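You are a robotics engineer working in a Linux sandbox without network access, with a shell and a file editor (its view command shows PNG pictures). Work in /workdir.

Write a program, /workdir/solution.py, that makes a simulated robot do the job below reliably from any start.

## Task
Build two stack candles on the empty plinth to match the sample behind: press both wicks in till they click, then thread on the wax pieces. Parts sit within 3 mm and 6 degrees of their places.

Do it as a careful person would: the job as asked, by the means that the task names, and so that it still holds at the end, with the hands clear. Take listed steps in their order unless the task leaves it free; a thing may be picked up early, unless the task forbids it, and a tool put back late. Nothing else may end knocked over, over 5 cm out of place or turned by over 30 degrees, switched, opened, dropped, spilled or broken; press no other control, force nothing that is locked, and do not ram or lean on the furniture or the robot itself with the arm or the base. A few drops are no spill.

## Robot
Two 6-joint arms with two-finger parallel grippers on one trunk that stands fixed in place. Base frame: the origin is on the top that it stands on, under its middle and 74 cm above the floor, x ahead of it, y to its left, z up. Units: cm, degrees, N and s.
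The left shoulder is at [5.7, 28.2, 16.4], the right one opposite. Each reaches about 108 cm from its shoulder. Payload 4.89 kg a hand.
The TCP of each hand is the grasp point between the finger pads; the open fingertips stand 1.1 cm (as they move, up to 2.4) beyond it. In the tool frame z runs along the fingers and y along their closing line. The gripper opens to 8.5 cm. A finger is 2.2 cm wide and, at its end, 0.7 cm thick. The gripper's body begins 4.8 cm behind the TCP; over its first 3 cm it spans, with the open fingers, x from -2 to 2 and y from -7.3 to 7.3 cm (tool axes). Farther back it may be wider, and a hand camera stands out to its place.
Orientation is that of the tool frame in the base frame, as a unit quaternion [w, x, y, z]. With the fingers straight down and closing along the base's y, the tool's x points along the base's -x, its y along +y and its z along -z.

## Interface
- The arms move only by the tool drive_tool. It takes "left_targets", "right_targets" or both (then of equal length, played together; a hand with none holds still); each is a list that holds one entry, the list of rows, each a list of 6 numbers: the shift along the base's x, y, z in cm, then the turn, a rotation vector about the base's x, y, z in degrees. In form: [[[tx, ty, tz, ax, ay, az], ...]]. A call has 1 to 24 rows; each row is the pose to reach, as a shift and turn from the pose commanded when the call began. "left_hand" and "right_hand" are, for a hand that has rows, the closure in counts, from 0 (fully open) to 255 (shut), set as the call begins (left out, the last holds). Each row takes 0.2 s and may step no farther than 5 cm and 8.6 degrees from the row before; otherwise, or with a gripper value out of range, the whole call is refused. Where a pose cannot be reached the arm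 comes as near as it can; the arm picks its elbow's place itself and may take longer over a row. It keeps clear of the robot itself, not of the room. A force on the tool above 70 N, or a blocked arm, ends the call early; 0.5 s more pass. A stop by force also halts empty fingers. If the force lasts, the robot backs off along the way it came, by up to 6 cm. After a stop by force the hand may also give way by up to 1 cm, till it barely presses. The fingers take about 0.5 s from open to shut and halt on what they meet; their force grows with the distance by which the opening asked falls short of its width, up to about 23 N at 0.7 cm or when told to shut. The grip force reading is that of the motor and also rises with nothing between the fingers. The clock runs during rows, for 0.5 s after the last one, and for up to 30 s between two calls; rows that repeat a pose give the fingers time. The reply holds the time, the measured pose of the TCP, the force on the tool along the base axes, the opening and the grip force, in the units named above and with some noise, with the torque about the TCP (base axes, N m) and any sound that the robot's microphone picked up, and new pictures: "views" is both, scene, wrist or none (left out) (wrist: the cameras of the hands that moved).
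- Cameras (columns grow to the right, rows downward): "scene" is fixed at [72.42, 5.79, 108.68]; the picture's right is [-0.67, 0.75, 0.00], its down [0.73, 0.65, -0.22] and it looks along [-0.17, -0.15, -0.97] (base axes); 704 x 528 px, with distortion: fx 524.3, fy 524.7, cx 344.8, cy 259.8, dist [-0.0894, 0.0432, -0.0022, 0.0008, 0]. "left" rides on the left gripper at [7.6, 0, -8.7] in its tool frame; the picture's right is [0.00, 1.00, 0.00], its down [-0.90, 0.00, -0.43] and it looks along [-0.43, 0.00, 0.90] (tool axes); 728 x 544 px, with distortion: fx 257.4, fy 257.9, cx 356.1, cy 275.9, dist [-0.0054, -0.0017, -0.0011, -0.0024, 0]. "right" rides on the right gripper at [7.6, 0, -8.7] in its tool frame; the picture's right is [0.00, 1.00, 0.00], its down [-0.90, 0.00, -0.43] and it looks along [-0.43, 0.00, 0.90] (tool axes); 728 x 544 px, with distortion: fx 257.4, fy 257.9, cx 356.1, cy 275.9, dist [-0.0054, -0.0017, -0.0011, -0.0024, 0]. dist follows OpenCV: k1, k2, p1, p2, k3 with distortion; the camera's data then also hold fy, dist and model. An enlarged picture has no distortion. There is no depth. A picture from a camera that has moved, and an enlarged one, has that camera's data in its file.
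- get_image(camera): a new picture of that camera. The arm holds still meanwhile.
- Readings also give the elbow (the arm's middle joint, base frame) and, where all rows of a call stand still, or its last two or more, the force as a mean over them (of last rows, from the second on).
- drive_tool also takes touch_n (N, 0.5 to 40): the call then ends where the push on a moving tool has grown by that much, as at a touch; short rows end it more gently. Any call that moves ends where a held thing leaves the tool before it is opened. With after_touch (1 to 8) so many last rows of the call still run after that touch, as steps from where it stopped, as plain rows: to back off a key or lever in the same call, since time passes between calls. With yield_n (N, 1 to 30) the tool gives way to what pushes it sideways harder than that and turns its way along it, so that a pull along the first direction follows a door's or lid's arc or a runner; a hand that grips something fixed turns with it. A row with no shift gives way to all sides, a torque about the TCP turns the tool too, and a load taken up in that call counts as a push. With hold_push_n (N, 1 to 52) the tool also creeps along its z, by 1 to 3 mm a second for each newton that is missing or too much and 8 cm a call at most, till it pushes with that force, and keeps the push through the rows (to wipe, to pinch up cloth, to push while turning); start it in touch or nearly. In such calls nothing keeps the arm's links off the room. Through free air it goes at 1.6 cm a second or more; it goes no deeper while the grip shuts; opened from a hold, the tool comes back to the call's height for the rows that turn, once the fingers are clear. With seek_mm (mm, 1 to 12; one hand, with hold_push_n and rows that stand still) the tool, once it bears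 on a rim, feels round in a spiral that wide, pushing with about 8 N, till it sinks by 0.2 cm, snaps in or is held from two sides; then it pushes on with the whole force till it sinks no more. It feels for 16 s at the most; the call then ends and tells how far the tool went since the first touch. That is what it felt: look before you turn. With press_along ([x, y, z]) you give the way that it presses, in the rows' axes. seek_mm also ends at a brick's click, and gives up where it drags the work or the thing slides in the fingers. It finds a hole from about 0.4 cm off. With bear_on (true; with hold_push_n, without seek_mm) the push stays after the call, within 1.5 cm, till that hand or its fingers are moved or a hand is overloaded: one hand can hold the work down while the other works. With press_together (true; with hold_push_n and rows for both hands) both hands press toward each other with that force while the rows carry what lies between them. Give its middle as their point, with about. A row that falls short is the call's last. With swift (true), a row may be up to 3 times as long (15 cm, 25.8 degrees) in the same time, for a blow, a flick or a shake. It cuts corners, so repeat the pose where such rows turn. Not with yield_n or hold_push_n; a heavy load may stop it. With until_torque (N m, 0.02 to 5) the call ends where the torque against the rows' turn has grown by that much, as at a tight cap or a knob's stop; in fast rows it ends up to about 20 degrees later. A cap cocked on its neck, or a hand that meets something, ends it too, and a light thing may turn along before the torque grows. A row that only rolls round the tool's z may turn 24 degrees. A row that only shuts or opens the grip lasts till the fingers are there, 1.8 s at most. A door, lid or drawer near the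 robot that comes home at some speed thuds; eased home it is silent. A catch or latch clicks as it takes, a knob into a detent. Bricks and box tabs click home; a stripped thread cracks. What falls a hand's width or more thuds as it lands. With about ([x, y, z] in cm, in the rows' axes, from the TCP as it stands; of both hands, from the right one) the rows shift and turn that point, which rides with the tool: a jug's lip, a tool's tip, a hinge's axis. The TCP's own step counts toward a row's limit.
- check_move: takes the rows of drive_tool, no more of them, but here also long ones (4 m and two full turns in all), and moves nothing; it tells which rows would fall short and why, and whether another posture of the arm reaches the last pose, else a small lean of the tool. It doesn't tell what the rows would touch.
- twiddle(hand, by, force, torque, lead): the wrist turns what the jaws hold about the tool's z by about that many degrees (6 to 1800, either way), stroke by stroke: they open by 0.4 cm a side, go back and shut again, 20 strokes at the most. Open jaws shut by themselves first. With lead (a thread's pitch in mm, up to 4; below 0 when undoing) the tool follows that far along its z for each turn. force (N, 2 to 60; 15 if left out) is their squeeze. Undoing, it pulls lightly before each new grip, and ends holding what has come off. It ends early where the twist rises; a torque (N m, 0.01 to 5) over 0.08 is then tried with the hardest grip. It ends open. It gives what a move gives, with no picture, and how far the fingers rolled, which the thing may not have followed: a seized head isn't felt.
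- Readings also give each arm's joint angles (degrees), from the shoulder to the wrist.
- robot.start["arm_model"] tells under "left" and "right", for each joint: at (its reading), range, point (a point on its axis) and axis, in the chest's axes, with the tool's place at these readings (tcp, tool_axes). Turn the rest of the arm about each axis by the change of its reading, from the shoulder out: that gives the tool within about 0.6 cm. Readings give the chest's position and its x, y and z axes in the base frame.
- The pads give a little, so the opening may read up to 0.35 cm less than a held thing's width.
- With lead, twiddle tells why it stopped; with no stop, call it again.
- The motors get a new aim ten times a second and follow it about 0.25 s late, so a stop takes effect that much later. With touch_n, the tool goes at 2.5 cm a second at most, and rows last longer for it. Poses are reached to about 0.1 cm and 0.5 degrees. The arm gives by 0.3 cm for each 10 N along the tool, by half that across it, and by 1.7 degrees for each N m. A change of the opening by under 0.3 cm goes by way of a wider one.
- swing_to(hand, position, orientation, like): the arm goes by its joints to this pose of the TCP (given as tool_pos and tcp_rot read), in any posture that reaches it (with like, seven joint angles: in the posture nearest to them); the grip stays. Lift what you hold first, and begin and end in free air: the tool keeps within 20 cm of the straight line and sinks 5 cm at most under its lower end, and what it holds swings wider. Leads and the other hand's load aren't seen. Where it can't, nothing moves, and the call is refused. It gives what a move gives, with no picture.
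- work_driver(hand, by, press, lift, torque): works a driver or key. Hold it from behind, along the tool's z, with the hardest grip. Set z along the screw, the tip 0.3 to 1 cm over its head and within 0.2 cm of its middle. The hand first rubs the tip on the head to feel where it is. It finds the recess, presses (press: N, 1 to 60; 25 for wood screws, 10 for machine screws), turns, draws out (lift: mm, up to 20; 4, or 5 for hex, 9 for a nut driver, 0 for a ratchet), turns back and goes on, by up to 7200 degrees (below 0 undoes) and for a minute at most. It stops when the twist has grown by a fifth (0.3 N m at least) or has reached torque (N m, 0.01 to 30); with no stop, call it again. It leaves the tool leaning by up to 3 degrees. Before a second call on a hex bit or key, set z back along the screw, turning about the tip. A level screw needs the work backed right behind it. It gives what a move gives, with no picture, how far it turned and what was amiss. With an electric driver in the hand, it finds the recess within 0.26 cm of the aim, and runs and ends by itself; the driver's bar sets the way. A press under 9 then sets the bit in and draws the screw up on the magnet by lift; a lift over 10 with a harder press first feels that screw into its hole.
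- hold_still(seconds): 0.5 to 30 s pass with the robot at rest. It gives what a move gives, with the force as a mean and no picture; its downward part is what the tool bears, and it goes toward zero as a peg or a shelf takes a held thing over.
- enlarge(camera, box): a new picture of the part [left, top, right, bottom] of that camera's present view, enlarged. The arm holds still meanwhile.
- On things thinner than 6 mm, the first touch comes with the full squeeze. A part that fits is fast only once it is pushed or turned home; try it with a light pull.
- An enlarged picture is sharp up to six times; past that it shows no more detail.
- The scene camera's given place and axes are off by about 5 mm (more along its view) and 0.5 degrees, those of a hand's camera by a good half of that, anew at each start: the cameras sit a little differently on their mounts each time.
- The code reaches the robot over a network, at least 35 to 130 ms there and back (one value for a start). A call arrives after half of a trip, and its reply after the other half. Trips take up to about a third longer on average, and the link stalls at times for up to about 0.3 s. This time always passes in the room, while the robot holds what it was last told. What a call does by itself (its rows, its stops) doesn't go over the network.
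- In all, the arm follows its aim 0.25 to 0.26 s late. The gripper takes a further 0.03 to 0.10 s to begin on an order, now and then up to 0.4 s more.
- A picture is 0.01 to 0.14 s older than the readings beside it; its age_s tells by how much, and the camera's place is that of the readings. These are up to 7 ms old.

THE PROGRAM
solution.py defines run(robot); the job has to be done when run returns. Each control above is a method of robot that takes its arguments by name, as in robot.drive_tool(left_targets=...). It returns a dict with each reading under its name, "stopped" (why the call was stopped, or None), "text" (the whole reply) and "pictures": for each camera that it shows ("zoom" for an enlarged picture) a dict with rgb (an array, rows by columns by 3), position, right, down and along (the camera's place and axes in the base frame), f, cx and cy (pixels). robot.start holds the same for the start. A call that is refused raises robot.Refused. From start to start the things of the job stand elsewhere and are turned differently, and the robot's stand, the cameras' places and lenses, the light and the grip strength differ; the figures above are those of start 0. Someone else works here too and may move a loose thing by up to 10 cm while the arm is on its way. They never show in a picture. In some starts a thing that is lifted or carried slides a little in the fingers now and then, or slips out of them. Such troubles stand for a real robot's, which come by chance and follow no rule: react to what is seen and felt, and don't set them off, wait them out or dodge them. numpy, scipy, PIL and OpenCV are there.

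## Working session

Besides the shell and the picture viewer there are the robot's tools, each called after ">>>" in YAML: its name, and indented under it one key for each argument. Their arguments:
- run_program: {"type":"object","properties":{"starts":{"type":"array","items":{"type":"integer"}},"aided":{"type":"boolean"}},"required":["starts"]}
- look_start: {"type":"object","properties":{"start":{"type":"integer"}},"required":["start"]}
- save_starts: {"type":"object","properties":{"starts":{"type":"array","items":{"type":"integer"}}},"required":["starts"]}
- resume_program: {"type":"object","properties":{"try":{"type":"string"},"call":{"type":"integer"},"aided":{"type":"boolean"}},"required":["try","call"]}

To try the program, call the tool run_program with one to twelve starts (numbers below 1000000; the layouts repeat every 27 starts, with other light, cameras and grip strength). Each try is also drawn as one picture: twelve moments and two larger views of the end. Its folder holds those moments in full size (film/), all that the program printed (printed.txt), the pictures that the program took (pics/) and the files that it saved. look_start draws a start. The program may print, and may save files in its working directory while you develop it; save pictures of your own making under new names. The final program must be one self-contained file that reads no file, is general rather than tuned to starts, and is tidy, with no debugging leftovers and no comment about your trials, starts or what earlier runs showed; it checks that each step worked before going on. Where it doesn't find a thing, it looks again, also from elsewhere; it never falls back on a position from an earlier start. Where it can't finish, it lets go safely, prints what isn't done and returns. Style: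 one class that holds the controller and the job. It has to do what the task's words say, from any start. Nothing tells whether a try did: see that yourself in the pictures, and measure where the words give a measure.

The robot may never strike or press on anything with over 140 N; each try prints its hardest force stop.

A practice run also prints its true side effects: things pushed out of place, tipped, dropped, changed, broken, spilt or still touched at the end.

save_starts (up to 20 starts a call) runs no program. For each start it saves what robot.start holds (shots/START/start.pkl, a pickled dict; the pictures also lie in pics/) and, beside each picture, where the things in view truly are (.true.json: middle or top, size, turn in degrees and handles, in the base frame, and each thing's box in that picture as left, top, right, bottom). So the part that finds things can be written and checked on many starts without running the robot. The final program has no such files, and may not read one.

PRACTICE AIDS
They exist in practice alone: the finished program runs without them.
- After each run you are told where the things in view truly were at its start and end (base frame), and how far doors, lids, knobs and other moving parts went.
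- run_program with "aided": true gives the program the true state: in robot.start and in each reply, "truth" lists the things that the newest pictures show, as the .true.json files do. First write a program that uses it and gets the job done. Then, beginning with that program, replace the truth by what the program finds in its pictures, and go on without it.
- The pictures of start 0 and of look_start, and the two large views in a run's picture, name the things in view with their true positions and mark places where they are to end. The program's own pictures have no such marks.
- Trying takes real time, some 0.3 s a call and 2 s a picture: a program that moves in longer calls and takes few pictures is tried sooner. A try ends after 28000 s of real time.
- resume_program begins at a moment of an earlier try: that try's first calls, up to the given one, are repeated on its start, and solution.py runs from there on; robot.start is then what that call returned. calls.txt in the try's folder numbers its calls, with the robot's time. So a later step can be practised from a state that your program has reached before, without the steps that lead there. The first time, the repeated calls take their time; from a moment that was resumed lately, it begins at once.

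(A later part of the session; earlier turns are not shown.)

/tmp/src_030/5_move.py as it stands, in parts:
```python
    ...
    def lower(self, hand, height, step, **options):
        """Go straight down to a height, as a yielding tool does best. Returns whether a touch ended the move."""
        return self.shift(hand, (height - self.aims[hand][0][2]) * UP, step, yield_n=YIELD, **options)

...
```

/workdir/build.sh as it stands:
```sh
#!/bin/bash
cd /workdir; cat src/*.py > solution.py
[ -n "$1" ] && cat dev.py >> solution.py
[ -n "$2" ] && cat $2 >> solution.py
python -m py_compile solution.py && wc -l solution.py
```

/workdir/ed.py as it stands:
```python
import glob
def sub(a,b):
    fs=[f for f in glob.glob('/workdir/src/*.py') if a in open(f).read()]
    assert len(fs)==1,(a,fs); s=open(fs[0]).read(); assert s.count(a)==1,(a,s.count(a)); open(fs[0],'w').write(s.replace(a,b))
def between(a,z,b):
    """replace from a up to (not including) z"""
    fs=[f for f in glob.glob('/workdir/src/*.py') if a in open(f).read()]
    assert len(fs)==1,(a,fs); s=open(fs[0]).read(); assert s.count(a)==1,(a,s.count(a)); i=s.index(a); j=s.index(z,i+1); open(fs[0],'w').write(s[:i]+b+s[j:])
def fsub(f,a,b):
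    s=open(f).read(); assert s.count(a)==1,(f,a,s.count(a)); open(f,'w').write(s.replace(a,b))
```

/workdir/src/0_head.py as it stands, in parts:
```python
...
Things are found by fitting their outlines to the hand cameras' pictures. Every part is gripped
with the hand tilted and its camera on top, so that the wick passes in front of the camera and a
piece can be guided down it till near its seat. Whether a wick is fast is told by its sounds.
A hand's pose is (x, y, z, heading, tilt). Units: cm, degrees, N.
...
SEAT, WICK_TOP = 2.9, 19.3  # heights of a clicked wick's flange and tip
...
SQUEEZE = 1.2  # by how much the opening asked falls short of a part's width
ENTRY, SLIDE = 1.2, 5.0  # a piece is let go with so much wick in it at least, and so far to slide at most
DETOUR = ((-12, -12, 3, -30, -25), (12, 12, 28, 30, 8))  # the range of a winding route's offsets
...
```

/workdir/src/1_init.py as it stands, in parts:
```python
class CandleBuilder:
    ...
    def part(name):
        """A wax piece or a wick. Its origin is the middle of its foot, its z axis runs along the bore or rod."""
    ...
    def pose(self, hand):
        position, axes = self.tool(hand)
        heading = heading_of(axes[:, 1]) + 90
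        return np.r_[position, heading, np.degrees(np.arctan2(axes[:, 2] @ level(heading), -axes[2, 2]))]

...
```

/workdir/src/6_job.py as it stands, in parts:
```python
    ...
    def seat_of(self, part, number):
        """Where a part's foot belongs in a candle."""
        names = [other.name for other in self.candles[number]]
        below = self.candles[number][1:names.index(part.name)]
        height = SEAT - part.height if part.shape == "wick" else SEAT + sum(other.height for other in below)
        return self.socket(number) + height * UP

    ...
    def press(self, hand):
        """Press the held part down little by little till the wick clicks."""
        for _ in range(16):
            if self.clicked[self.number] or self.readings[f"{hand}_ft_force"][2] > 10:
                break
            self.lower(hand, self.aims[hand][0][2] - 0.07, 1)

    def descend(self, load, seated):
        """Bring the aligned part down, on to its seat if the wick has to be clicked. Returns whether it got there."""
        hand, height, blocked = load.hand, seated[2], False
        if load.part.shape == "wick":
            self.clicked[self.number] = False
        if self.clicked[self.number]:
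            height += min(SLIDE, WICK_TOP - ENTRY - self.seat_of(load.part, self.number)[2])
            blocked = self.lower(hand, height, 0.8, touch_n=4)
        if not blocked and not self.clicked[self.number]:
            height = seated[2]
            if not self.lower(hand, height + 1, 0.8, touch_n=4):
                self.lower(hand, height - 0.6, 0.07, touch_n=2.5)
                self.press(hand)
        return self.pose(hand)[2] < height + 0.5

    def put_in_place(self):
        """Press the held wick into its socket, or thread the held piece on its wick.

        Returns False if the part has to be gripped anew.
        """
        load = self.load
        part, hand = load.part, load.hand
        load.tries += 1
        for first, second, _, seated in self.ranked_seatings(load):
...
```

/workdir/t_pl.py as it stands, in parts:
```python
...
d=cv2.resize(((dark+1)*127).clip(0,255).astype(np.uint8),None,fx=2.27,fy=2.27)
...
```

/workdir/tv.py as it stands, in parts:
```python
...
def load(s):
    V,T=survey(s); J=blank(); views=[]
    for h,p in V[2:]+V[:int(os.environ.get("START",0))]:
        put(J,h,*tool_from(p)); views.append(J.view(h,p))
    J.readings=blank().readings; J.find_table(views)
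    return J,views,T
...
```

```bash
cd /workdir; rm -rf /tmp/src_032; cp -r src /tmp/src_032; grep -B3 "pop" runs/032_*/log.txt | cut -d/ -f2- | sed 's/^032_start//; s/.log.txt//' | cut -c1-160; echo; grep -A22 "== yellow ball" runs/032_start21/log.txt | grep -E "hold|found|grasp" | cut -c1-160; echo; head -44 runs/032_start24/log.txt | cut -c1-150; grep "plinth \[" runs/032_*/log.txt
```

```text
20-[334|513]  hold True d [-0.09 -0.05  0.09] lean [-0.  -0.1] o 0.74 h 0.70 r 0.00 w 5.49 err [0.06 0.02 0.01] tilt 0.2/0
20-[334|513]  target [37.64  4.15 19.3 ] off [-0.03  0.05] lean 0.0 h 0.00 r 0.92 heading 180 [([37.6, 4.1, 10.3], 0)]
20-[337|517]  align 2 [0.02 0.02] [38.28  4.12 22.98] lean 0.1
20:[338|521]    heard pop
--
21-[253|413]  hold True d [ 0.21  0.09 -0.09] lean [-0.1 -0. ] o 0.40 h 0.62 r 0.00 w 3.68 err [ 0.15  0.06 -0.02] tilt 0.2/0
21-[253|413]  target [34.63  1.69 19.3 ] off [-0.1  -0.03] lean 0.0 h 0.00 r 0.92 heading 255 [([34.5, 1.6, 10.3], 0)]
21-[255|416]  align 1 [ 0.02 -0.  ] [34.85  2.82 23.22] lean 0.2
21:[256|422]    heard pop
--
21-[305|490]  hold True d [ 0.14  0.14 -0.4 ] lean [-0.1 -1.4] o 0.85 h 0.83 r 0.00 w 4.92 err [ 0.16  0.   -0.29] tilt 1.4/1
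21-[305|490]  target [34.63  1.67 19.3 ] off [-0.26 -0.02] lean 0.0 h 0.00 r 0.92 heading 255 [([34.5, 1.6, 10.3], 0)]
21-[308|494]  align 2 [-0.02  0.01] [34.78  2.58 23.44] lean 0.1
21:[309|499]    heard pop
--
21-[325|524]  hold True d [ 0.15  0.16 -0.34] lean [ 0.4 -2. ] o 0.84 h 0.78 r 0.00 w 4.83 err [ 0.11 -0.01 -0.38] tilt 2.1/3
21-[325|524]  target [44.46 -0.2  19.3 ] off [-0.28 -0.14] lean 0.0 h 0.00 r 0.92 heading 255 [([44.3, -0.2, 10.3], 0)]
21-[331|532]  align 5 [ 0.01 -0.01] [44.65  0.71 23.43] lean 0.2
21:[332|536]    heard pop

[399|641]  grasp [ 57.3 -44.4   0. ] right True [270.  50.] room 4.1
[413|664]  hold False d [ 0.36 -0.25 -0.47] lean [-0.   0.1] o 0.70 h 0.75 r 0.00 w 4.04 err [-0.24 -0.05 -0.28] tilt 0.2/0
[435|700]  found [ 35.2 -15.2  -0. ] err [ 0.3   0.09 -0.  ] tilt 0.0/0
[435|700]  grasp [ 35.2 -15.2  -0. ] left True [180.  50.] room 4.1
[451|728]  hold False d [ 0.13  0.15 -1.19] lean [ 0.  -2.3] o 0.77 h 0.41 r 0.00 w 3.97 err [ 0.09  0.04 -0.24] tilt 2.5/7
[474|764]  found [ 35.1 -15.1  -0. ] err [ 0.24 -0.01 -0.  ] tilt 0.0/0
[474|764]  grasp [ 35.1 -15.1  -0. ] left True [75. 50.] room 1.9
[485|779]  hold True d [ 0.12 -0.17 -0.35] lean [ 0.1 -0.5] o 0.74 h 0.85 r 0.00 w 4.0 err [ 0.19 -0.05 -0.32] tilt 0.4/0

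[14|17] == lay down wick
[14|17]  grasp [44.6  5.4 -0. ] right True [165.  50.] room 2.3
[18|26]  look True moved [-0.08  0.13  0.  ] err [-0.1   0.04 -0.05] tilt 0.0/0
[20|28]  look True moved [ 0.04 -0.04 -0.  ] err [-0.06  0.01 -0.05] tilt 0.0/0
[23|35]  set down
[27|48]    touch 2 True [15.32, -16.54, 2.72] [0.0, 0.1, 2.2] 3.8
[27|48]  let go at [-15.59  -7.14   0.83]
[29|50]  search [ 15.2 -20.    2. ]
[47|79]  found [ 15.5 -19.8   2. ] err [-0.12  0.12 -0.07] tilt 96.4/96
[47|79]    shifted belief [2.7 5.3 0. ]
[47|79] == wick 0
[47|79]  grasp [ 15.5 -19.8   2. ] right False [ 91. -40.] room 1.9
[47|79]  grasp [ 15.5 -19.8   2. ] right False [ 91. -40.] room 1.9
[51|96]  look True moved [ 0.02 -0.03 -0.  ] err [-0.11  0.09 -0.04] tilt 96.2/96
[54|103]  set down
[58|118]    touch 2 True [16.25, -15.65, 2.58] [0.5, 0.0, 1.0] 3.73
[58|118]  let go at [-18.5   -7.43  -0.83]
[60|121]  search [ 15.  -15.    0.4]
[79|153]  found [ 15. -15.  -0.] err [-0.11  0.01 -0.05] tilt 0.0/0
[79|153]  grasp [ 15. -15.  -0.] left True [210.  50.] room 3.4
[83|159]  look True moved [ 0.02 -0.04  0.  ] err [-0.09 -0.03 -0.05] tilt 0.0/0
[85|161]  look True moved [-0.02 -0.   -0.  ] err [-0.11 -0.04 -0.05] tilt 0.0/0
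[93|173]  hold True d [ 0.03  0.02 -0.11] lean [ 0.  -0.9] o 0.66 h 0.00 r 0.75 w 3.82 err [-0.05  0.02 -0.05] tilt 1.0/1
[93|173]  target [35.   -6.41  0.08] off [1.47 1.12] lean 0.0 h 0.25 r 0.00 heading 210 []
[93|173]  search plinth
[99|180]  plinth [30.37 -8.   -0.  ]
[104|185]  hold True d [-0.04  0.12 -0.13] lean [ 0.  -0.9] o 0.71 h 0.00 r 0.54 w 3.82 err [ 0.05 -0.09 -0.03] tilt 0.9/1
[104|185]  target [ 30.8  -12.98  -0.22] off [-0.05  0.  ] lean 0.0 h 0.83 r 0.00 heading 165 []
[108|191]  align 3 [0.01 0.01] [ 31.7  -13.13   6.44] lean 0.3
[110|194]    touch 2.5 True [31.7, -13.15, 5.21] [0.8, -0.7, -1.0] 3.82
[118|201]    heard snap
[118|201]  pressed 8 4.65 [0.0, -1.1, -1.5] [0.02, -0.06, -0.03]
[118|201]  let go at [-0.03 -0.03 -0.03]
[121|203]  seated True 0 err [ 0.05 -0.08 -0.05] tilt 0.0/0
[121|203] == lay down wick
[121|203]  grasp [ 29.8 -32.9  -0. ] right True [165.  50.] room 2.4
[127|213]  look True moved [ 0.01 -0.01  0.  ] err [-0.09  0.05 -0.05] tilt 0.0/0
[129|215]  look True moved [0.09 0.03 0.  ] err [ 0.    0.08 -0.05] tilt 0.0/0
[132|222]  set down
[136|236]    touch 2 True [14.67, -16.67, 2.68] [1.9, 0.7, 0.6] 3.77
[136|236]  let go at [-14.94 -17.09   0.86]
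[138|238]  search [ 15.  -20.1   2.1]
[156|269]  found [ 14.5 -20.    2. ] err [-0.07  0.02 -0.08] tilt 96.5/96
[156|269] == wick 1
runs/032_start20/log.txt:[93|145]  plinth [36.64 -0.65 -0.  ]
runs/032_start20/log.txt:[290|448]  plinth [36.68 -0.8   0.  ]
runs/032_start20/log.txt:[444|680]  plinth [36.44 -0.6   0.  ]
runs/032_start21/log.txt:[99|168]  plinth [39.64  0.78 -0.  ]
runs/032_start21/log.txt:[300|485]  plinth [39.82  0.81  0.  ]
runs/032_start21/log.txt:[541|857]  plinth [39.78  0.74  0.  ]
runs/032_start24/log.txt:[99|180]  plinth [30.37 -8.   -0.  ]
runs/032_start24/log.txt:[303|517]  plinth [30.22 -7.9  -0.  ]
runs/032_start24/log.txt:[467|756]  plinth [30.46 -7.85  0.  ]
```

```bash
cd /workdir && cat > t_rel.py <<'E'
import re,glob,sys,numpy as np
R=[]
num=lambda s:np.array(s.split(']')[0].split(),float)
for run in sorted(glob.glob('runs/02[89]_*')+glob.glob('runs/03[02-9]_*')):
    try: L=open(run+'/log.txt').read().split('\n')
    except OSError: continue
    for i,l in enumerate(L):
        if '== ' in l: name=l.split('== ')[1]
        if ' grasp [' in l and 'NONE' not in l: hand=l.split('] ')[2].split()[0] if False else ('left' if ' left ' in l else 'right')
        if ' hold True' in l and 'wick' not in name and 'err' in l and ' target ' in L[i+1] and '([' in L[i+1] and ' align' in L[i+2]:
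            t=L[i+1]; d=num(l.split(' d [')[1]); e=num(l.split('err [')[1]); lean=num(l.split('lean [')[1])
            tg=num(t.split('target [')[1]); tr=np.array(eval(t.split('[(')[1].split('],')[0]+']')); h=np.radians(float(t.split('heading ')[1].split()[0]))
            if float(l.split('/')[-1])%180>8 and float(l.split('/')[-1])<172: continue
            rel=(e-(tg-tr))[:2]; a=np.array([np.cos(h),np.sin(h)])
            pop=any('pop' in x for x in L[i+3:i+5])
            R.append((run[5:],hand,name.split()[1],rel@a,rel@[-a[1],a[0]],e[2],d[2],np.hypot(*lean),pop))
A=np.array([r[3:] for r in R],float); print(len(R),'pops',A[:,5].sum(),'mean',A.mean(0).round(3),'sd',A.std(0).round(3))
for k in dict.fromkeys(r[2] for r in R):
    m=np.array([r[2]==k for r in R]); print(k,m.sum(),int(A[m,5].sum()),A[m,:5].mean(0).round(2),A[m,:5].std(0).round(2))
for k in dict.fromkeys(r[:2] for r in R):
    m=np.array([r[:2]==k for r in R])
    if m.sum()>3: print(*k,m.sum(),int(A[m,5].sum()),A[m,:4].mean(0).round(2),A[m,:4].std(0).round(2))
print(np.corrcoef(A.T).round(2)[:2])
for r in R:
    if r[-1]: print(r[:3],np.round(r[3:8],2))
E
python t_rel.py
```

```text
197 pops 14.0 mean [-0.01   0.002 -0.051 -0.045  0.639  0.071] sd [0.047 0.044 0.106 0.138 0.593 0.257]
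drum 33 2 [-0.01  0.01 -0.01 -0.03  0.56] [0.04 0.05 0.06 0.09 0.48]
disc 33 6 [-0.02  0.   -0.04 -0.06  0.49] [0.05 0.04 0.1  0.18 0.76]
ball 33 0 [-0.01  0.01 -0.06 -0.02  0.5 ] [0.04 0.04 0.1  0.13 0.4 ]
spindle 33 4 [ 0.01 -0.   -0.18 -0.15  1.19] [0.04 0.04 0.14 0.14 0.65]
cone 33 1 [-0.   -0.01 -0.02 -0.03  0.47] [0.05 0.04 0.03 0.1  0.43]
dome 32 1 [-0.03  0.01 -0.    0.02  0.63] [0.04 0.05 0.06 0.1  0.38]
028_start14 left 11 2 [ 0.02 -0.03 -0.01 -0.02] [0.03 0.04 0.04 0.1 ]
028_start16 right 11 2 [ 0.   -0.04 -0.14 -0.14] [0.05 0.02 0.18 0.18]
028_start3 right 9 1 [-0.03 -0.01 -0.04 -0.03] [0.03 0.04 0.04 0.07]
028_start5 right 11 0 [-0.04  0.01 -0.02 -0.04] [0.04 0.03 0.04 0.09]
028_start6 right 7 0 [-0.04  0.01 -0.23 -0.23] [0.04 0.03 0.17 0.17]
028_start6 left 5 1 [-0.03  0.03 -0.01 -0.02] [0.04 0.02 0.03 0.09]
028_start9 right 4 0 [-0.05  0.01 -0.02 -0.  ] [0.02 0.02 0.03 0.06]
029_start12 right 6 0 [ 0.02 -0.04 -0.03 -0.02] [0.03 0.03 0.04 0.08]
029_start12 left 6 0 [ 0.01 -0.06 -0.08  0.05] [0.04 0.05 0.05 0.08]
029_start17 right 6 0 [ 0.    0.04  0.12 -0.03] [0.07 0.03 0.12 0.18]
029_start17 left 6 0 [ 0.01  0.03 -0.18 -0.11] [0.03 0.04 0.13 0.14]
030_start10 left 10 2 [-0.03  0.02 -0.07 -0.08] [0.05 0.03 0.09 0.11]
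030_start11 right 12 0 [-0.01  0.02  0.   -0.08] [0.04 0.03 0.04 0.17]
030_start13 left 4 0 [ 0.03 -0.03 -0.05 -0.01] [0.05 0.02 0.01 0.07]
030_start13 right 8 0 [ 0.02  0.01 -0.07 -0.04] [0.03 0.03 0.08 0.09]
030_start15 right 12 0 [ 0.01  0.03 -0.07  0.02] [0.03 0.03 0.08 0.15]
030_start18 left 11 1 [-0.01 -0.02 -0.03 -0.02] [0.04 0.05 0.05 0.1 ]
030_start22 left 12 0 [ 0.01  0.   -0.02 -0.01] [0.04 0.04 0.04 0.08]
032_start20 right 12 1 [-0.02  0.03 -0.02  0.03] [0.05 0.03 0.03 0.1 ]
032_start21 right 5 0 [ 0.   -0.02 -0.04 -0.08] [0.05 0.03 0.06 0.07]
032_start21 left 7 3 [ 0.   -0.02 -0.16 -0.16] [0.04 0.04 0.15 0.19]
032_start24 right 10 0 [-0.05 -0.01 -0.03 -0.01] [0.02 0.04 0.07 0.13]
[[ 1.   -0.15 -0.23 -0.1   0.08  0.01]
 [-0.15  1.    0.05  0.09 -0.09 -0.04]]
('028_start14', 'left', 'spindle') [ 0.02 -0.09 -0.08  0.    1.81]
('028_start14', 'left', 'disc') [-0.01  0.   -0.05 -0.01  0.14]
('028_start16', 'right', 'disc') [-0.11 -0.07 -0.01 -0.05  0.7 ]
('028_start16', 'right', 'disc') [ 0.08 -0.07 -0.43 -0.58  0.61]
('028_start3', 'right', 'spindle') [-0.04  0.03 -0.03 -0.03  0.81]
('028_start3', 'left', 'dome') [-0.01 -0.06  0.01 -0.02  0.61]
('028_start6', 'left', 'disc') [-0.02  0.05 -0.05  0.03  0.14]
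('030_start10', 'left', 'drum') [-0.02  0.05 -0.09 -0.01  0.45]
('030_start10', 'left', 'disc') [-0.03  0.01  0.02  0.02  0.63]
('030_start18', 'left', 'cone') [-0.06  0.04 -0.02 -0.1   2.22]
('032_start20', 'right', 'disc') [-0.02  0.03  0.01  0.09  0.1 ]
('032_start21', 'left', 'drum') [ 0.02  0.03 -0.02 -0.09  0.1 ]
('032_start21', 'left', 'spindle') [ 0.06  0.05 -0.29 -0.4   1.4 ]
('032_start21', 'left', 'spindle') [ 0.02 -0.05 -0.38 -0.34  2.04]
```

```bash
cd /workdir && python - <<'E'
from ed import *
sub("ENTRY, SLIDE = 1.2, 5.0  # a piece is let go with so much wick in it at least, and so far to slide at most",
    "ENTRY = 1.1  # a piece is let go with so much wick in its bore")
between('    def descend(self, load, seated):','    def put_in_place','''    def descend(self, load, seated):
        """Bring the aligned part down to where it can be let go. Returns whether it got there.

        A gripped piece can lever a clicked wick loose, so it is only set on the tip and left to slide down.
        Where the wick has yet to click, the part is taken all the way to its seat and pressed.
        """
        hand, height, blocked = load.hand, seated[2], False
        if load.part.shape == "wick":
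            self.clicked[self.number] = False
        if self.clicked[self.number]:
            height += WICK_TOP - ENTRY - self.seat_of(load.part, self.number)[2]
            blocked = self.lower(hand, height, 0.4, touch_n=4)
        if not blocked and not self.clicked[self.number]:
            height = seated[2]
            if not self.lower(hand, height + 1, 0.8, touch_n=4):
                self.lower(hand, height - 0.6, 0.07, touch_n=2.5)
                self.press(hand)
        return self.pose(hand)[2] < height + 0.5

''')
sub('''with the hand tilted and its camera on top, so that the wick passes in front of the camera and a
piece can be guided down it till near its seat. Whether a wick is fast is told by its sounds.''',
'''with the hand tilted and its camera on top, so that the camera sees both the part and its target
and the wick passes in front of it. Whether a wick is fast is told by its sounds.''')
E
./build.sh dev
```

```text
1398 solution.py
```

>>> run_program:
  starts: [19,23,25,26,8,7]
  aided: true

```text
start 19: the program ran to its end; ended at 491 s after 358 calls; force stops 0; side effects: none; picture: runs/033_start19/film.png
truly, at the start (base frame, cm): candle plinth middle [37.4, 4.4, 1.0], turned 99.0 degrees; green wax disc middle [52.3, 15.1, 0.8], turned -128.0 degrees; pink wax ball middle [29.5, 48.5, 1.7], turned -138.0 degrees; yellow wax spindle middle [58.1, 1.1, 1.2], turned 65.0 degrees; purple wax drum middle [51.2, -9.2, 1.4], turned -98.0 degrees; orange wax cone middle [54.4, 31.2, 1.4], turned 137.0 degrees; cream wax dome middle [41.0, -30.8, 1.0], turned 59.0 degrees; orange wax drum middle [37.9, 21.5, 1.4], turned 20.0 degrees; pink wax spindle middle [34.0, -19.2, 1.2], turned -10.0 degrees; blue wax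 disc middle [40.1, 33.0, 0.8], turned 11.0 degrees; green wax cone middle [43.9, 5.8, 1.4], turned -46.0 degrees; yellow wax ball middle [51.9, -29.0, 1.7], turned 113.0 degrees; purple wax dome middle [25.5, 26.1, 1.0], turned -126.0 degrees; brass footed wick middle [46.4, -5.2, 9.1], turned 93.0 degrees; brass footed wick middle [31.7, 28.4, 9.1], turned 75.0 degrees; finished sample middle [27.4, 2.4, 12.2], turned 98.0 degrees
truly, at the end (base frame, cm): candle plinth middle [37.4, 4.4, 1.0], turned 99.0 degrees; green wax disc middle [38.1, -0.5, 3.7], turned -128.0 degrees; pink wax ball middle [38.2, -0.6, 6.2], turned -120.0 degrees; yellow wax spindle middle [38.2, -0.6, 9.1], turned 44.0 degrees; purple wax drum middle [38.2, -0.6, 11.7], turned -102.0 degrees; orange wax cone middle [38.2, -0.6, 14.5], turned 127.0 degrees; cream wax dome middle [38.2, -0.6, 16.9], turned 55.0 degrees; orange wax drum middle [36.6, 9.3, 4.3], turned 6.0 degrees; pink wax spindle middle [36.5, 9.2, 6.9], turned -19.0 degrees; blue wax disc middle [36.5, 9.3, 8.9], turned 8.0 degrees; green wax cone middle [36.6, 9.2, 11.1], turned -54.0 degrees; yellow wax ball middle [36.6, 9.3, 14.2], turned 124.0 degrees; purple wax dome middle [36.5, 9.3, 16.9], turned -129.0 degrees; brass footed wick middle [38.2, -0.6, 10.3], turned 92.0 degrees; brass footed wick middle [36.6, 9.3, 10.3], turned 59.0 degrees
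Candle 1: done
Candle 2: done
|SMSMs.|s.|.t|.t|.t|.t|.t|.t|.|.|.|.|.|. 358 calls 491 s 451 real

start 23: the program ran to its end; ended at 462 s after 333 calls; force stops 0; side effects: none; picture: runs/033_start23/film.png
truly, at the start (base frame, cm): candle plinth middle [21.3, -14.7, 1.0], turned 134.0 degrees; green wax disc middle [27.6, -2.3, 0.8], turned -100.0 degrees; pink wax ball middle [10.4, 5.6, 1.7], turned -131.0 degrees; yellow wax spindle middle [40.7, 0.4, 1.2], turned -70.0 degrees; purple wax drum middle [57.0, -22.0, 1.4], turned 14.0 degrees; orange wax cone middle [31.6, 5.9, 1.4], turned -20.0 degrees; cream wax dome middle [51.6, -9.8, 1.0], turned 82.0 degrees; orange wax drum middle [1.6, 20.5, 1.4], turned 84.0 degrees; pink wax spindle middle [49.9, -36.0, 1.2], turned 62.0 degrees; blue wax disc middle [13.7, 24.6, 0.8], turned 49.0 degrees; green wax cone middle [68.0, -25.9, 1.4], turned 118.0 degrees; yellow wax ball middle [43.8, -24.2, 1.7], turned -58.0 degrees; purple wax dome middle [20.9, 2.9, 1.0], turned -26.0 degrees; brass footed wick middle [33.6, -11.0, 9.1], turned 100.0 degrees; brass footed wick middle [14.0, -1.2, 9.1], turned -167.0 degrees
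truly, at the end (base frame, cm): candle plinth middle [21.3, -14.7, 1.0], turned 134.0 degrees; green wax disc middle [24.8, -18.4, 3.7], turned -47.0 degrees; pink wax ball middle [24.7, -18.4, 6.2], turned -126.0 degrees; yellow wax spindle middle [24.8, -18.4, 9.1], turned -56.0 degrees; purple wax drum middle [24.8, -18.4, 11.7], turned 16.0 degrees; orange wax cone middle [24.8, -18.3, 14.5], turned -16.0 degrees; cream wax dome middle [24.7, -18.4, 16.9], turned 76.0 degrees; orange wax drum middle [17.8, -11.2, 4.3], turned 134.0 degrees; pink wax spindle middle [17.8, -11.1, 6.9], turned 98.0 degrees; blue wax disc middle [17.9, -11.0, 8.9], turned 116.0 degrees; green wax cone middle [17.8, -11.0, 11.1], turned 122.0 degrees; yellow wax ball middle [17.9, -11.1, 14.2], turned -42.0 degrees; purple wax dome middle [17.9, -11.1, 16.9], turned -26.0 degrees; brass footed wick middle [17.9, -11.1, 10.3], turned 100.0 degrees; brass footed wick middle [24.8, -18.4, 10.3], turned -169.0 degrees
A wick came loose and has to be pressed home again.
Candle 1: done
Candle 2: done
|s.|s.|.t|.t|.t|.t|.t|.t|.|.|.|.|.|ps. 333 calls 462 s 413 real

start 25: the program ran to its end; ended at 596 s after 420 calls; force stops 0; side effects: none; picture: runs/033_start25/film.png
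truly, at the start (base frame, cm): candle plinth middle [30.6, 13.3, 1.0], turned 82.0 degrees; green wax disc middle [57.3, -8.3, 0.8], turned -9.0 degrees; pink wax ball middle [35.2, 51.5, 1.7], turned 45.0 degrees; yellow wax spindle middle [28.5, 41.1, 1.2], turned -69.0 degrees; purple wax drum middle [46.6, -29.0, 1.4], turned -169.0 degrees; orange wax cone middle [46.0, 13.9, 1.4], turned -42.0 degrees; cream wax dome middle [24.8, -9.5, 1.0], turned -1.0 degrees; orange wax drum middle [58.6, 29.2, 1.4], turned 40.0 degrees; pink wax spindle middle [61.2, -21.2, 1.2], turned 8.0 degrees; blue wax disc middle [51.3, 22.6, 0.8], turned -91.0 degrees; green wax cone middle [53.8, -29.5, 1.4], turned 172.0 degrees; yellow wax ball middle [42.8, -12.7, 1.7], turned -118.0 degrees; purple wax dome middle [54.9, 14.2, 1.0], turned 146.0 degrees; brass footed wick middle [44.4, -5.0, 9.1], turned 59.0 degrees; brass footed wick middle [34.8, 32.1, 9.1], turned -118.0 degrees; finished sample middle [15.7, 20.5, 12.2], turned 70.0 degrees
truly, at the end (base frame, cm): candle plinth middle [30.6, 13.3, 1.0], turned 82.0 degrees; green wax disc middle [30.0, 8.3, 3.7], turned -15.0 degrees; pink wax ball middle [29.9, 8.4, 6.2], turned -172.0 degrees; yellow wax spindle middle [30.0, 8.4, 9.1], turned -61.0 degrees; purple wax drum middle [30.0, 8.4, 11.7], turned -162.0 degrees; orange wax cone middle [30.0, 8.4, 14.5], turned -18.0 degrees; cream wax dome middle [30.0, 8.3, 16.9], turned 6.0 degrees; orange wax drum middle [31.3, 18.2, 4.3], turned 66.0 degrees; pink wax spindle middle [31.3, 18.3, 6.9], turned -15.0 degrees; blue wax disc middle [31.3, 18.1, 8.9], turned -65.0 degrees; green wax cone middle [31.3, 18.2, 11.1], turned 103.0 degrees; yellow wax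 ball middle [31.3, 18.2, 14.2], turned -125.0 degrees; purple wax dome middle [31.3, 18.2, 16.9], turned 163.0 degrees; brass footed wick middle [30.0, 8.3, 10.3], turned 59.0 degrees; brass footed wick middle [31.3, 18.2, 10.3], turned -87.0 degrees
Trouble with the pink ball: stopped in row 9 (right hand): the held thing left the tool; the commanded pose is now the measured one
The pink ball slipped out of the fingers.
The green cone slipped out of the fingers.
The green cone slipped out of the fingers.
Candle 1: done
Candle 2: done
|s.|s.|.t|.t|tXSS.t|.t|.t|.|SS.|.|.|.|.|. 420 calls 596 s 540 real

start 26: the program ran to its end; ended at 738 s after 553 calls; force stops 0; side effects: stack yellow ball on the floor; picture: runs/033_start26/film.png
truly, at the start (base frame, cm): candle plinth middle [27.7, -14.3, 1.0], turned 106.0 degrees; green wax disc middle [39.1, -35.0, 0.8], turned 39.0 degrees; pink wax ball middle [40.6, -8.7, 1.7], turned 6.0 degrees; yellow wax spindle middle [46.9, 2.6, 1.2], turned 152.0 degrees; purple wax drum middle [29.7, -38.2, 1.4], turned 53.0 degrees; orange wax cone middle [44.1, 34.5, 1.4], turned -60.0 degrees; cream wax dome middle [47.1, -27.5, 1.0], turned 150.0 degrees; orange wax drum middle [31.2, 11.7, 1.4], turned 162.0 degrees; pink wax spindle middle [35.9, -55.1, 1.2], turned -108.0 degrees; blue wax disc middle [33.4, 24.3, 0.8], turned 180.0 degrees; green wax cone middle [37.8, 3.9, 1.4], turned 50.0 degrees; yellow wax ball middle [46.2, -19.7, 1.7], turned -19.0 degrees; purple wax dome middle [40.5, 12.2, 1.0], turned 16.0 degrees; brass footed wick middle [21.4, -36.5, 9.1], turned 65.0 degrees; brass footed wick middle [20.6, 4.0, 9.1], turned -5.0 degrees
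truly, at the end (base frame, cm): candle plinth middle [27.7, -14.3, 1.0], turned 106.0 degrees; green wax disc middle [29.2, -19.1, 3.7], turned 47.0 degrees; pink wax ball middle [29.2, -19.1, 6.2], turned 24.0 degrees; yellow wax spindle middle [29.1, -19.2, 9.1], turned 163.0 degrees; purple wax drum middle [29.1, -19.2, 11.7], turned 51.0 degrees; orange wax cone middle [29.1, -19.1, 14.5], turned -57.0 degrees; cream wax dome middle [29.1, -19.1, 16.9], turned 146.0 degrees; orange wax drum middle [26.3, -9.4, 4.3], turned 171.0 degrees; pink wax spindle middle [26.3, -9.5, 6.9], turned -125.0 degrees; blue wax disc middle [26.3, -9.4, 8.9], turned -120.0 degrees; green wax cone middle [26.3, -9.6, 11.1], turned 53.0 degrees; yellow wax ball middle [70.8, -23.9, -72.3], turned 1.0 degrees; purple wax dome middle [40.5, 12.2, 1.0], turned 16.0 degrees; brass footed wick middle [29.1, -19.1, 10.3], turned 66.0 degrees; brass footed wick middle [26.3, -9.5, 10.3], turned 38.0 degrees
Trouble with the wick: stopped in row 4 (right hand): the held thing left the tool; the commanded pose is now the measured one
The wick slipped out of the fingers.
Trouble with the yellow ball: stopped in row 12 (right hand): the held thing left the tool; the commanded pose is now the measured one
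The yellow ball slipped out of the fingers.
Trouble with the yellow ball: the yellow ball is nowhere to be seen
Trouble with the yellow ball: the yellow ball is nowhere to be seen
Trouble with the yellow ball: the yellow ball is nowhere to be seen
Trouble with the yellow ball: the yellow ball is nowhere to be seen
Trouble with the yellow ball: the yellow ball is nowhere to be seen
Trouble with the yellow ball: the yellow ball is nowhere to be seen
Trouble with the yellow ball: the yellow ball is nowhere to be seen
Candle 1: done
Candle 2: yellow ball not in place, purple dome not in place
|s.|XPs|.t|.t|.t|.t|.t|.t|.|.|ttXSSSSSSS|.|. 553 calls 738 s 649 real

start 8: the program ran to its end; ended at 579 s after 418 calls; force stops 0; side effects: none; picture: runs/033_start8/film.png
truly, at the start (base frame, cm): candle plinth middle [32.0, 1.0, 1.0], turned 90.0 degrees; green wax disc middle [35.8, -31.3, 0.8], turned 118.0 degrees; pink wax ball middle [53.5, 40.6, 1.7], turned -93.0 degrees; yellow wax spindle middle [23.9, 22.7, 1.2], turned -43.0 degrees; purple wax drum middle [50.2, -6.9, 1.4], turned -93.0 degrees; orange wax cone middle [48.8, 22.1, 1.4], turned -40.0 degrees; cream wax dome middle [55.1, -40.8, 1.0], turned -154.0 degrees; orange wax drum middle [23.8, 4.0, 1.4], turned 86.0 degrees; pink wax spindle middle [50.7, -23.9, 1.2], turned 3.0 degrees; blue wax disc middle [54.5, 30.3, 0.8], turned 158.0 degrees; green wax cone middle [50.8, 1.1, 1.4], turned -175.0 degrees; yellow wax ball middle [43.5, -14.0, 1.7], turned -44.0 degrees; purple wax dome middle [43.4, -6.5, 1.0], turned 156.0 degrees; brass footed wick middle [35.2, -17.4, 9.1], turned 126.0 degrees; brass footed wick middle [47.5, 8.2, 9.1], turned -171.0 degrees
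truly, at the end (base frame, cm): candle plinth middle [32.0, 1.0, 1.0], turned 90.0 degrees; green wax disc middle [31.9, -4.0, 3.7], turned 125.0 degrees; pink wax ball middle [31.9, -4.0, 6.2], turned -108.0 degrees; yellow wax spindle middle [32.0, -4.0, 9.1], turned -33.0 degrees; purple wax drum middle [31.9, -4.0, 11.7], turned -123.0 degrees; orange wax cone middle [32.0, -4.0, 14.5], turned -49.0 degrees; cream wax dome middle [32.1, -4.0, 16.9], turned -159.0 degrees; orange wax drum middle [32.1, 6.0, 4.3], turned -68.0 degrees; pink wax spindle middle [32.0, 6.0, 6.9], turned -6.0 degrees; blue wax disc middle [32.0, 6.1, 8.9], turned 130.0 degrees; green wax cone middle [32.1, 6.0, 11.1], turned -176.0 degrees; yellow wax ball middle [31.9, 6.0, 14.2], turned -39.0 degrees; purple wax dome middle [32.0, 6.0, 16.9], turned 149.0 degrees; brass footed wick middle [32.0, 6.0, 10.3], turned 141.0 degrees; brass footed wick middle [32.0, -4.0, 10.3], turned -166.0 degrees
The blue disc slipped out of the fingers.
A wick came loose and has to be pressed home again.
Candle 1: done
Candle 2: done
|s.|s.|SD.S.t|.t|.t|.t|.t|S.t|.|ps.|.|.|.|. 418 calls 579 s 536 real

start 7: the program ran to its end; ended at 473 s after 352 calls; force stops 0; side effects: none; picture: runs/033_start7/film.png
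truly, at the start (base frame, cm): candle plinth middle [38.7, 12.2, 1.0], turned 9.0 degrees; green wax disc middle [37.1, -22.4, 0.8], turned 105.0 degrees; pink wax ball middle [39.2, 24.8, 1.7], turned 178.0 degrees; yellow wax spindle middle [49.2, 44.3, 1.2], turned 54.0 degrees; purple wax drum middle [51.8, -30.0, 1.4], turned -149.0 degrees; orange wax cone middle [55.3, 22.6, 1.4], turned -151.0 degrees; cream wax dome middle [40.7, -13.1, 1.0], turned 107.0 degrees; orange wax drum middle [25.7, 49.5, 1.4], turned 51.0 degrees; pink wax spindle middle [55.7, -17.6, 1.2], turned -110.0 degrees; blue wax disc middle [56.3, 32.7, 0.8], turned 123.0 degrees; green wax cone middle [38.2, -2.0, 1.4], turned 101.0 degrees; yellow wax ball middle [52.8, 6.2, 1.7], turned -4.0 degrees; purple wax dome middle [45.0, 4.6, 1.0], turned 45.0 degrees; brass footed wick middle [28.3, -18.1, 7.5], turned -28.0 degrees; brass footed wick middle [29.5, 31.3, 9.1], turned -17.0 degrees; finished sample middle [24.9, 3.1, 12.2], turned 106.0 degrees
truly, at the end (base frame, cm): candle plinth middle [38.7, 12.2, 1.0], turned 9.0 degrees; green wax disc middle [43.7, 13.0, 3.7], turned 96.0 degrees; pink wax ball middle [43.6, 13.1, 6.2], turned -172.0 degrees; yellow wax spindle middle [43.7, 13.0, 9.1], turned 55.0 degrees; purple wax drum middle [43.6, 13.1, 11.7], turned -145.0 degrees; orange wax cone middle [43.7, 13.0, 14.5], turned -153.0 degrees; cream wax dome middle [43.7, 13.1, 16.9], turned 108.0 degrees; orange wax drum middle [33.7, 11.4, 4.3], turned 1.0 degrees; pink wax spindle middle [33.7, 11.4, 6.9], turned 145.0 degrees; blue wax disc middle [33.8, 11.4, 8.9], turned 63.0 degrees; green wax cone middle [33.8, 11.4, 11.1], turned 84.0 degrees; yellow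 wax ball middle [33.9, 11.4, 14.2], turned -26.0 degrees; purple wax dome middle [33.8, 11.5, 16.9], turned 52.0 degrees; brass footed wick middle [33.8, 11.4, 10.3], turned -86.0 degrees; brass footed wick middle [43.6, 13.0, 10.3], turned -17.0 degrees
A wick came loose and has to be pressed home again.
Candle 1: done
Candle 2: done
|s.|s.|.t|.t|MM.t|.t|ps.|.t|.|.t|.|.|.|. 352 calls 473 s 427 real
```

```bash
cd /workdir && ls runs | tail -8 && wc -l src/*.py && cat src/0_head.py src/1_init.py
```

```text
032_start21
032_start24
033_start19
033_start23
033_start25
033_start26
033_start7
033_start8
  172 src/0_head.py
   55 src/1_init.py
  186 src/2_vision.py
  218 src/3_find.py
  150 src/4_arm.py
   69 src/5_move.py
  474 src/6_job.py
 1324 total
"""Build two stack candles like the sample: click both wicks into the plinth, then thread on the wax.

Things are found by fitting their outlines to the hand cameras' pictures. Every part is gripped
with the hand tilted and its camera on top, so that the camera sees both the part and its target
and the wick passes in front of it. Whether a wick is fast is told by its sounds.
A hand's pose is (x, y, z, heading, tilt). Units: cm, degrees, N.
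"""
import heapq
import re
from itertools import islice, starmap
from types import SimpleNamespace

import cv2
import numpy as np
from scipy.optimize import least_squares, linear_sum_assignment
from scipy.spatial.transform import Rotation

# The sample's two candles from the foot up.
CANDLES = (
    ("green disc", "pink ball", "yellow spindle", "purple drum", "orange cone", "cream dome"),
    ("orange drum", "pink spindle", "blue disc", "green cone", "yellow ball", "purple dome"),
)
# Outlines as (radius, height) from the foot up; for the wick, its stud and flange.
PROFILES = {
    "disc": ((2.42, 0), (2.73, 0.35), (2.73, 1.25), (2.42, 1.6)),
    "ball": ((1.23, 0), (1.72, 0.5), (2.01, 1.1), (2.1, 1.7), (2.01, 2.3), (1.72, 2.9), (1.23, 3.4)),
    "spindle": ((1.15, 0), (2.52, 0.78), (2.52, 1.62), (1.15, 2.4)),
    "drum": ((1.68, 0), (1.81, 0.25), (1.81, 2.55), (1.68, 2.8)),
    "cone": ((2.1, 0), (2.21, 0.1), (2.21, 0.85), (1.1, 2.8)),
    "dome": ((1.48, 0), (1.58, 0.1), (1.58, 0.9), (1.45, 1.4), (1.05, 1.8), (0.55, 2.0)),
    "wick": ((1.0, 0), (1.87, 0.8), (1.87, 1.7)),
}
ONE_WAY_UP = ("cone", "dome", "wick")
WICK_LENGTH, ROD_RADIUS, STUD_LENGTH = 18.1, 0.165, 0.8
MOUTH_RADIUS = 0.55
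TOP_RIMS = {"cone": (0.28, 1.1), "dome": (0.28,)}  # the radii of the edges on tops that have no such mouth
# The leans at which a toppled part comes to rest.
RESTING_LEANS = {"disc": (90,), "ball": (60, 90), "spindle": (90,), "drum": (90,),
                 "cone": (120, 180), "dome": (100, 180), "wick": (41, 96)}
PLINTH = (10.0, 4.5, 2.0)  # half length, half width, height
SOCKETS = np.array([(-5.0, 0, 0), (5.0, 0, 0)])
SOCKET_RADIUS, SOCKET_BEVEL = 1.03, 0.14
SAMPLE_STAND = (11.5, 5.5, 5.0)
SEAT, WICK_TOP = 2.9, 19.3  # heights of a clicked wick's flange and tip
# Colours as log(red / green) and log(blue / green), less those of the table.
TONES = {
    "table": (0.0, 0.0), "grey": (-0.16, 0.21), "cream": (-0.11, 0.08), "pink": (0.33, 0.31),
    "orange": (0.35, -0.38), "yellow": (0.05, -0.62), "green": (-0.45, -0.09),
    "blue": (-0.44, 0.49), "purple": (0.06, 0.61),
}
LABELS = {name: number for number, name in enumerate(TONES)}

SIDES = {"left": 1, "right": -1}
UP = np.array([0.0, 0.0, 1.0])
RIGHT_SHOULDER = np.array([6.0, -42.0, 16.4])  # on the axis of the arm's base
UPPER_ARM, FOREARM = 42.5, 39.2
# The arms' bases and the post between them, as prisms: centre, half size, rounding.
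ROBOT_STAND = (((6, 42, 0), (8, 8, 12), 8), ((6, -42, 0), (8, 8, 12), 8),
               ((0, 0, 0), (6.5, 6.5, 13), 6.5), ((-9, 0, 0), (8, 4, 90), 3))
WALL_GAP = 10.0
TILT = 50.0  # of the hand that holds a part upright
SEATING_TILTS = (47.0, 62.0)  # less, and the camera meets the wick; more, and the hand meets the plinth
TABLE_TILTS = (-40.0, 62.0)  # at which hand and camera stay clear of the table
FLIP_TILTS = (-62.0, 70.0)  # the same with the fingertips a little above the table, to turn a part over
PAD_HALF_WIDTH = 1.1
LIFT, STAND_OFF, CRUISE = 6.0, 8.0, 22.5
RUN_UP = np.array([(1, 1, 0.6), (0, 0, 0.6), (0, 0, 0.3), (0, 0, 0)])
YIELD = 4.0
SQUEEZE = 1.2  # by how much the opening asked falls short of a part's width
ENTRY = 1.1  # a piece is let go with so much wick in its bore
DETOUR = ((-12, -12, 3, -30, -25), (12, 12, 28, 30, 8))  # the range of a winding route's offsets
CAMERA = np.array([7.6, 0, -8.7])  # in the tool frame
SIGHT = np.array([-0.11, 0, 0.99])  # a line of sight from it that passes above the fingers and what they hold
# Poses of the left hand; those of the right hand are their mirror images.
SURVEY = ((49, 28.6, 39.6, 180, 22), (49.9, 16.5, 37.9, 225, 45))
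PARKED = (48, 30, 55, 180, 10)
WORK_SPOT = np.array([44.0, 0, 0])  # both hands reach it easily
SEARCH_POINTS = np.array([(0, 0, 0), (38, 0, 0), (-38, 0, 0), (0, 20, 0), (0, -20, 0)])  # in the table's frame
CLOSE_UP = [236, 212, 476, 392]  # the part of a hand's picture round the finger pads


def unit(vector):
    return vector / np.maximum(np.linalg.norm(vector, axis=-1, keepdims=True), 1e-9)


def level(heading):
    """The level unit vector of a heading."""
    angle = np.radians(heading)
    return np.stack([np.cos(angle), np.sin(angle), np.zeros_like(angle)], -1)


def heading_of(vector):
    return np.degrees(np.arctan2(vector[1], vector[0]))


def angle_between(heading, other):
    return abs((heading - other + 180) % 360 - 180)


def other_hand(hand):
    return "left" if hand == "right" else "right"


def mirrored(pose, hand):
    """A pose of the left hand, for either hand."""
    return np.array(pose, float) * [1, SIDES[hand], 1, SIDES[hand], 1] + [0, 0, 0, 360 * (hand == "right"), 0]


def raised(pose, height):
    return pose + [0, 0, height, 0, 0]


def merit_of(room):
    """What room to spare is worth: the first centimetre much, the fourth little."""
    return -4 * np.exp(-room)


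def tool_axes(poses):
    """The tool's axes, as columns, at one pose or many."""
    ahead, tilt = level(poses[..., 3]), np.radians(poses[..., 4:])
    x = np.cos(tilt) * ahead + np.sin(tilt) * UP
    z = np.sin(tilt) * ahead - np.cos(tilt) * UP
    return np.stack([x, np.cross(z, x), z], -1)


def drawn_back(pose):
    return pose - np.r_[STAND_OFF * tool_axes(pose)[:, 2], 0, 0]


def turned(heading):
    """The axes of an upright thing whose x axis has a heading."""
    return Rotation.from_euler("z", heading, degrees=True).as_matrix()


def leaning(heading, lean):
    """The axes of an upright thing after it has leant over toward a heading."""
    return Rotation.from_rotvec(level(heading + 90) * lean, degrees=True).as_matrix()


def lean_of(axes):
    return np.degrees(np.arccos(np.clip(axes[2, 2], -1, 1)))


def middle_of(part):
    return part.origin + part.axes[:, 2] * part.height / 2


def fingertip(opening):
    """How far the fingertips stand beyond the TCP."""
    return np.sqrt(5.7 ** 2 - (opening / 2 - 0.5) ** 2) - 3.19


def circle(count):
    return level(np.arange(count) * 360 / count)


def grid(x_range, y_range):
    """Points on the table, half a centimetre apart."""
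    return np.stack(np.meshgrid(np.arange(*x_range, 0.5), np.arange(*y_range, 0.5), 0.0, indexing="ij"), -1)[:, :, 0]


def prism_gap(local, half, rounding):
    """Distance of points from a box whose upright edges are rounded; below zero inside it."""
    beyond = np.abs(local) - half
    x, y = beyond[..., 0] + rounding, beyond[..., 1] + rounding
    side = np.hypot(x.clip(0), y.clip(0)) - rounding
    return np.hypot(side.clip(0), beyond[..., 2].clip(0)) + np.maximum(side, beyond[..., 2]).clip(None, 0)


TABLE = grid((-20, 100), (-80, 80))


class CandleBuilder:
    """Sees the parts with the hand cameras, moves the arms among them and builds the candles."""

    def __init__(self, robot):
        self.robot = robot
        self.readings = dict(robot.start)
        self.aims = {hand: self.tool(hand) for hand in SIDES}
        self.table_tone = {}
        self.mounts = {hand: np.zeros(6) for hand in SIDES}
        self.candles = [[self.part("yellow wick"), *map(self.part, names)] for names in CANDLES]
        self.parts = self.candles[0] + self.candles[1]
        self.table = self.plinth = self.stand = None
        self.sample_parts = []
        self.load = None
        self.chance = np.random.default_rng(0)
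        self.tries = []  # hands and poses used so far for the present part
        self.clicked = [False, False]
        self.number = 0  # of the candle being worked on

    @staticmethod
    def part(name):
        """A wax piece or a wick. Its origin is the middle of its foot, its z axis runs along the bore or rod."""
        colour, shape = name.split()
        radii, heights = np.transpose(PROFILES[shape])
        return SimpleNamespace(
            name="wick" if shape == "wick" else name, colour=colour, shape=shape,
            radius=radii.max(), height=heights[-1], waist=heights[radii == radii.max()].mean(),
            origin=None, axes=np.eye(3), placed=False)

    def ask(self, control, **arguments):
        """Call a control and keep its readings. A wick snaps as it clicks home and pops as it comes loose."""
        try:
            reply = getattr(self.robot, control)(**arguments)
        except self.robot.Refused as refusal:
            raise RuntimeError(f"the robot refused a call: {refusal}") from None
        self.readings.update(reply)
        for sound in re.findall("snap|click|pop", str(reply.get("heard"))):
            self.clicked[self.number] = sound != "pop"
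            if sound == "pop":
                print("A wick came loose and has to be pressed home again.")
        return reply

    def tool(self, hand):
        """The measured position and axes of a hand's tool."""
        w, x, y, z = self.readings[f"{hand}_tcp_rot"]
        return np.array(self.readings[f"{hand}_tool_pos"], float), Rotation.from_quat([x, y, z, w]).as_matrix()

    def pose(self, hand):
        position, axes = self.tool(hand)
        heading = heading_of(axes[:, 1]) + 90
        return np.r_[position, heading, np.degrees(np.arctan2(axes[:, 2] @ level(heading), -axes[2, 2]))]

    def opening(self, hand):
        return self.readings[f"{hand}_grip_width"]
```

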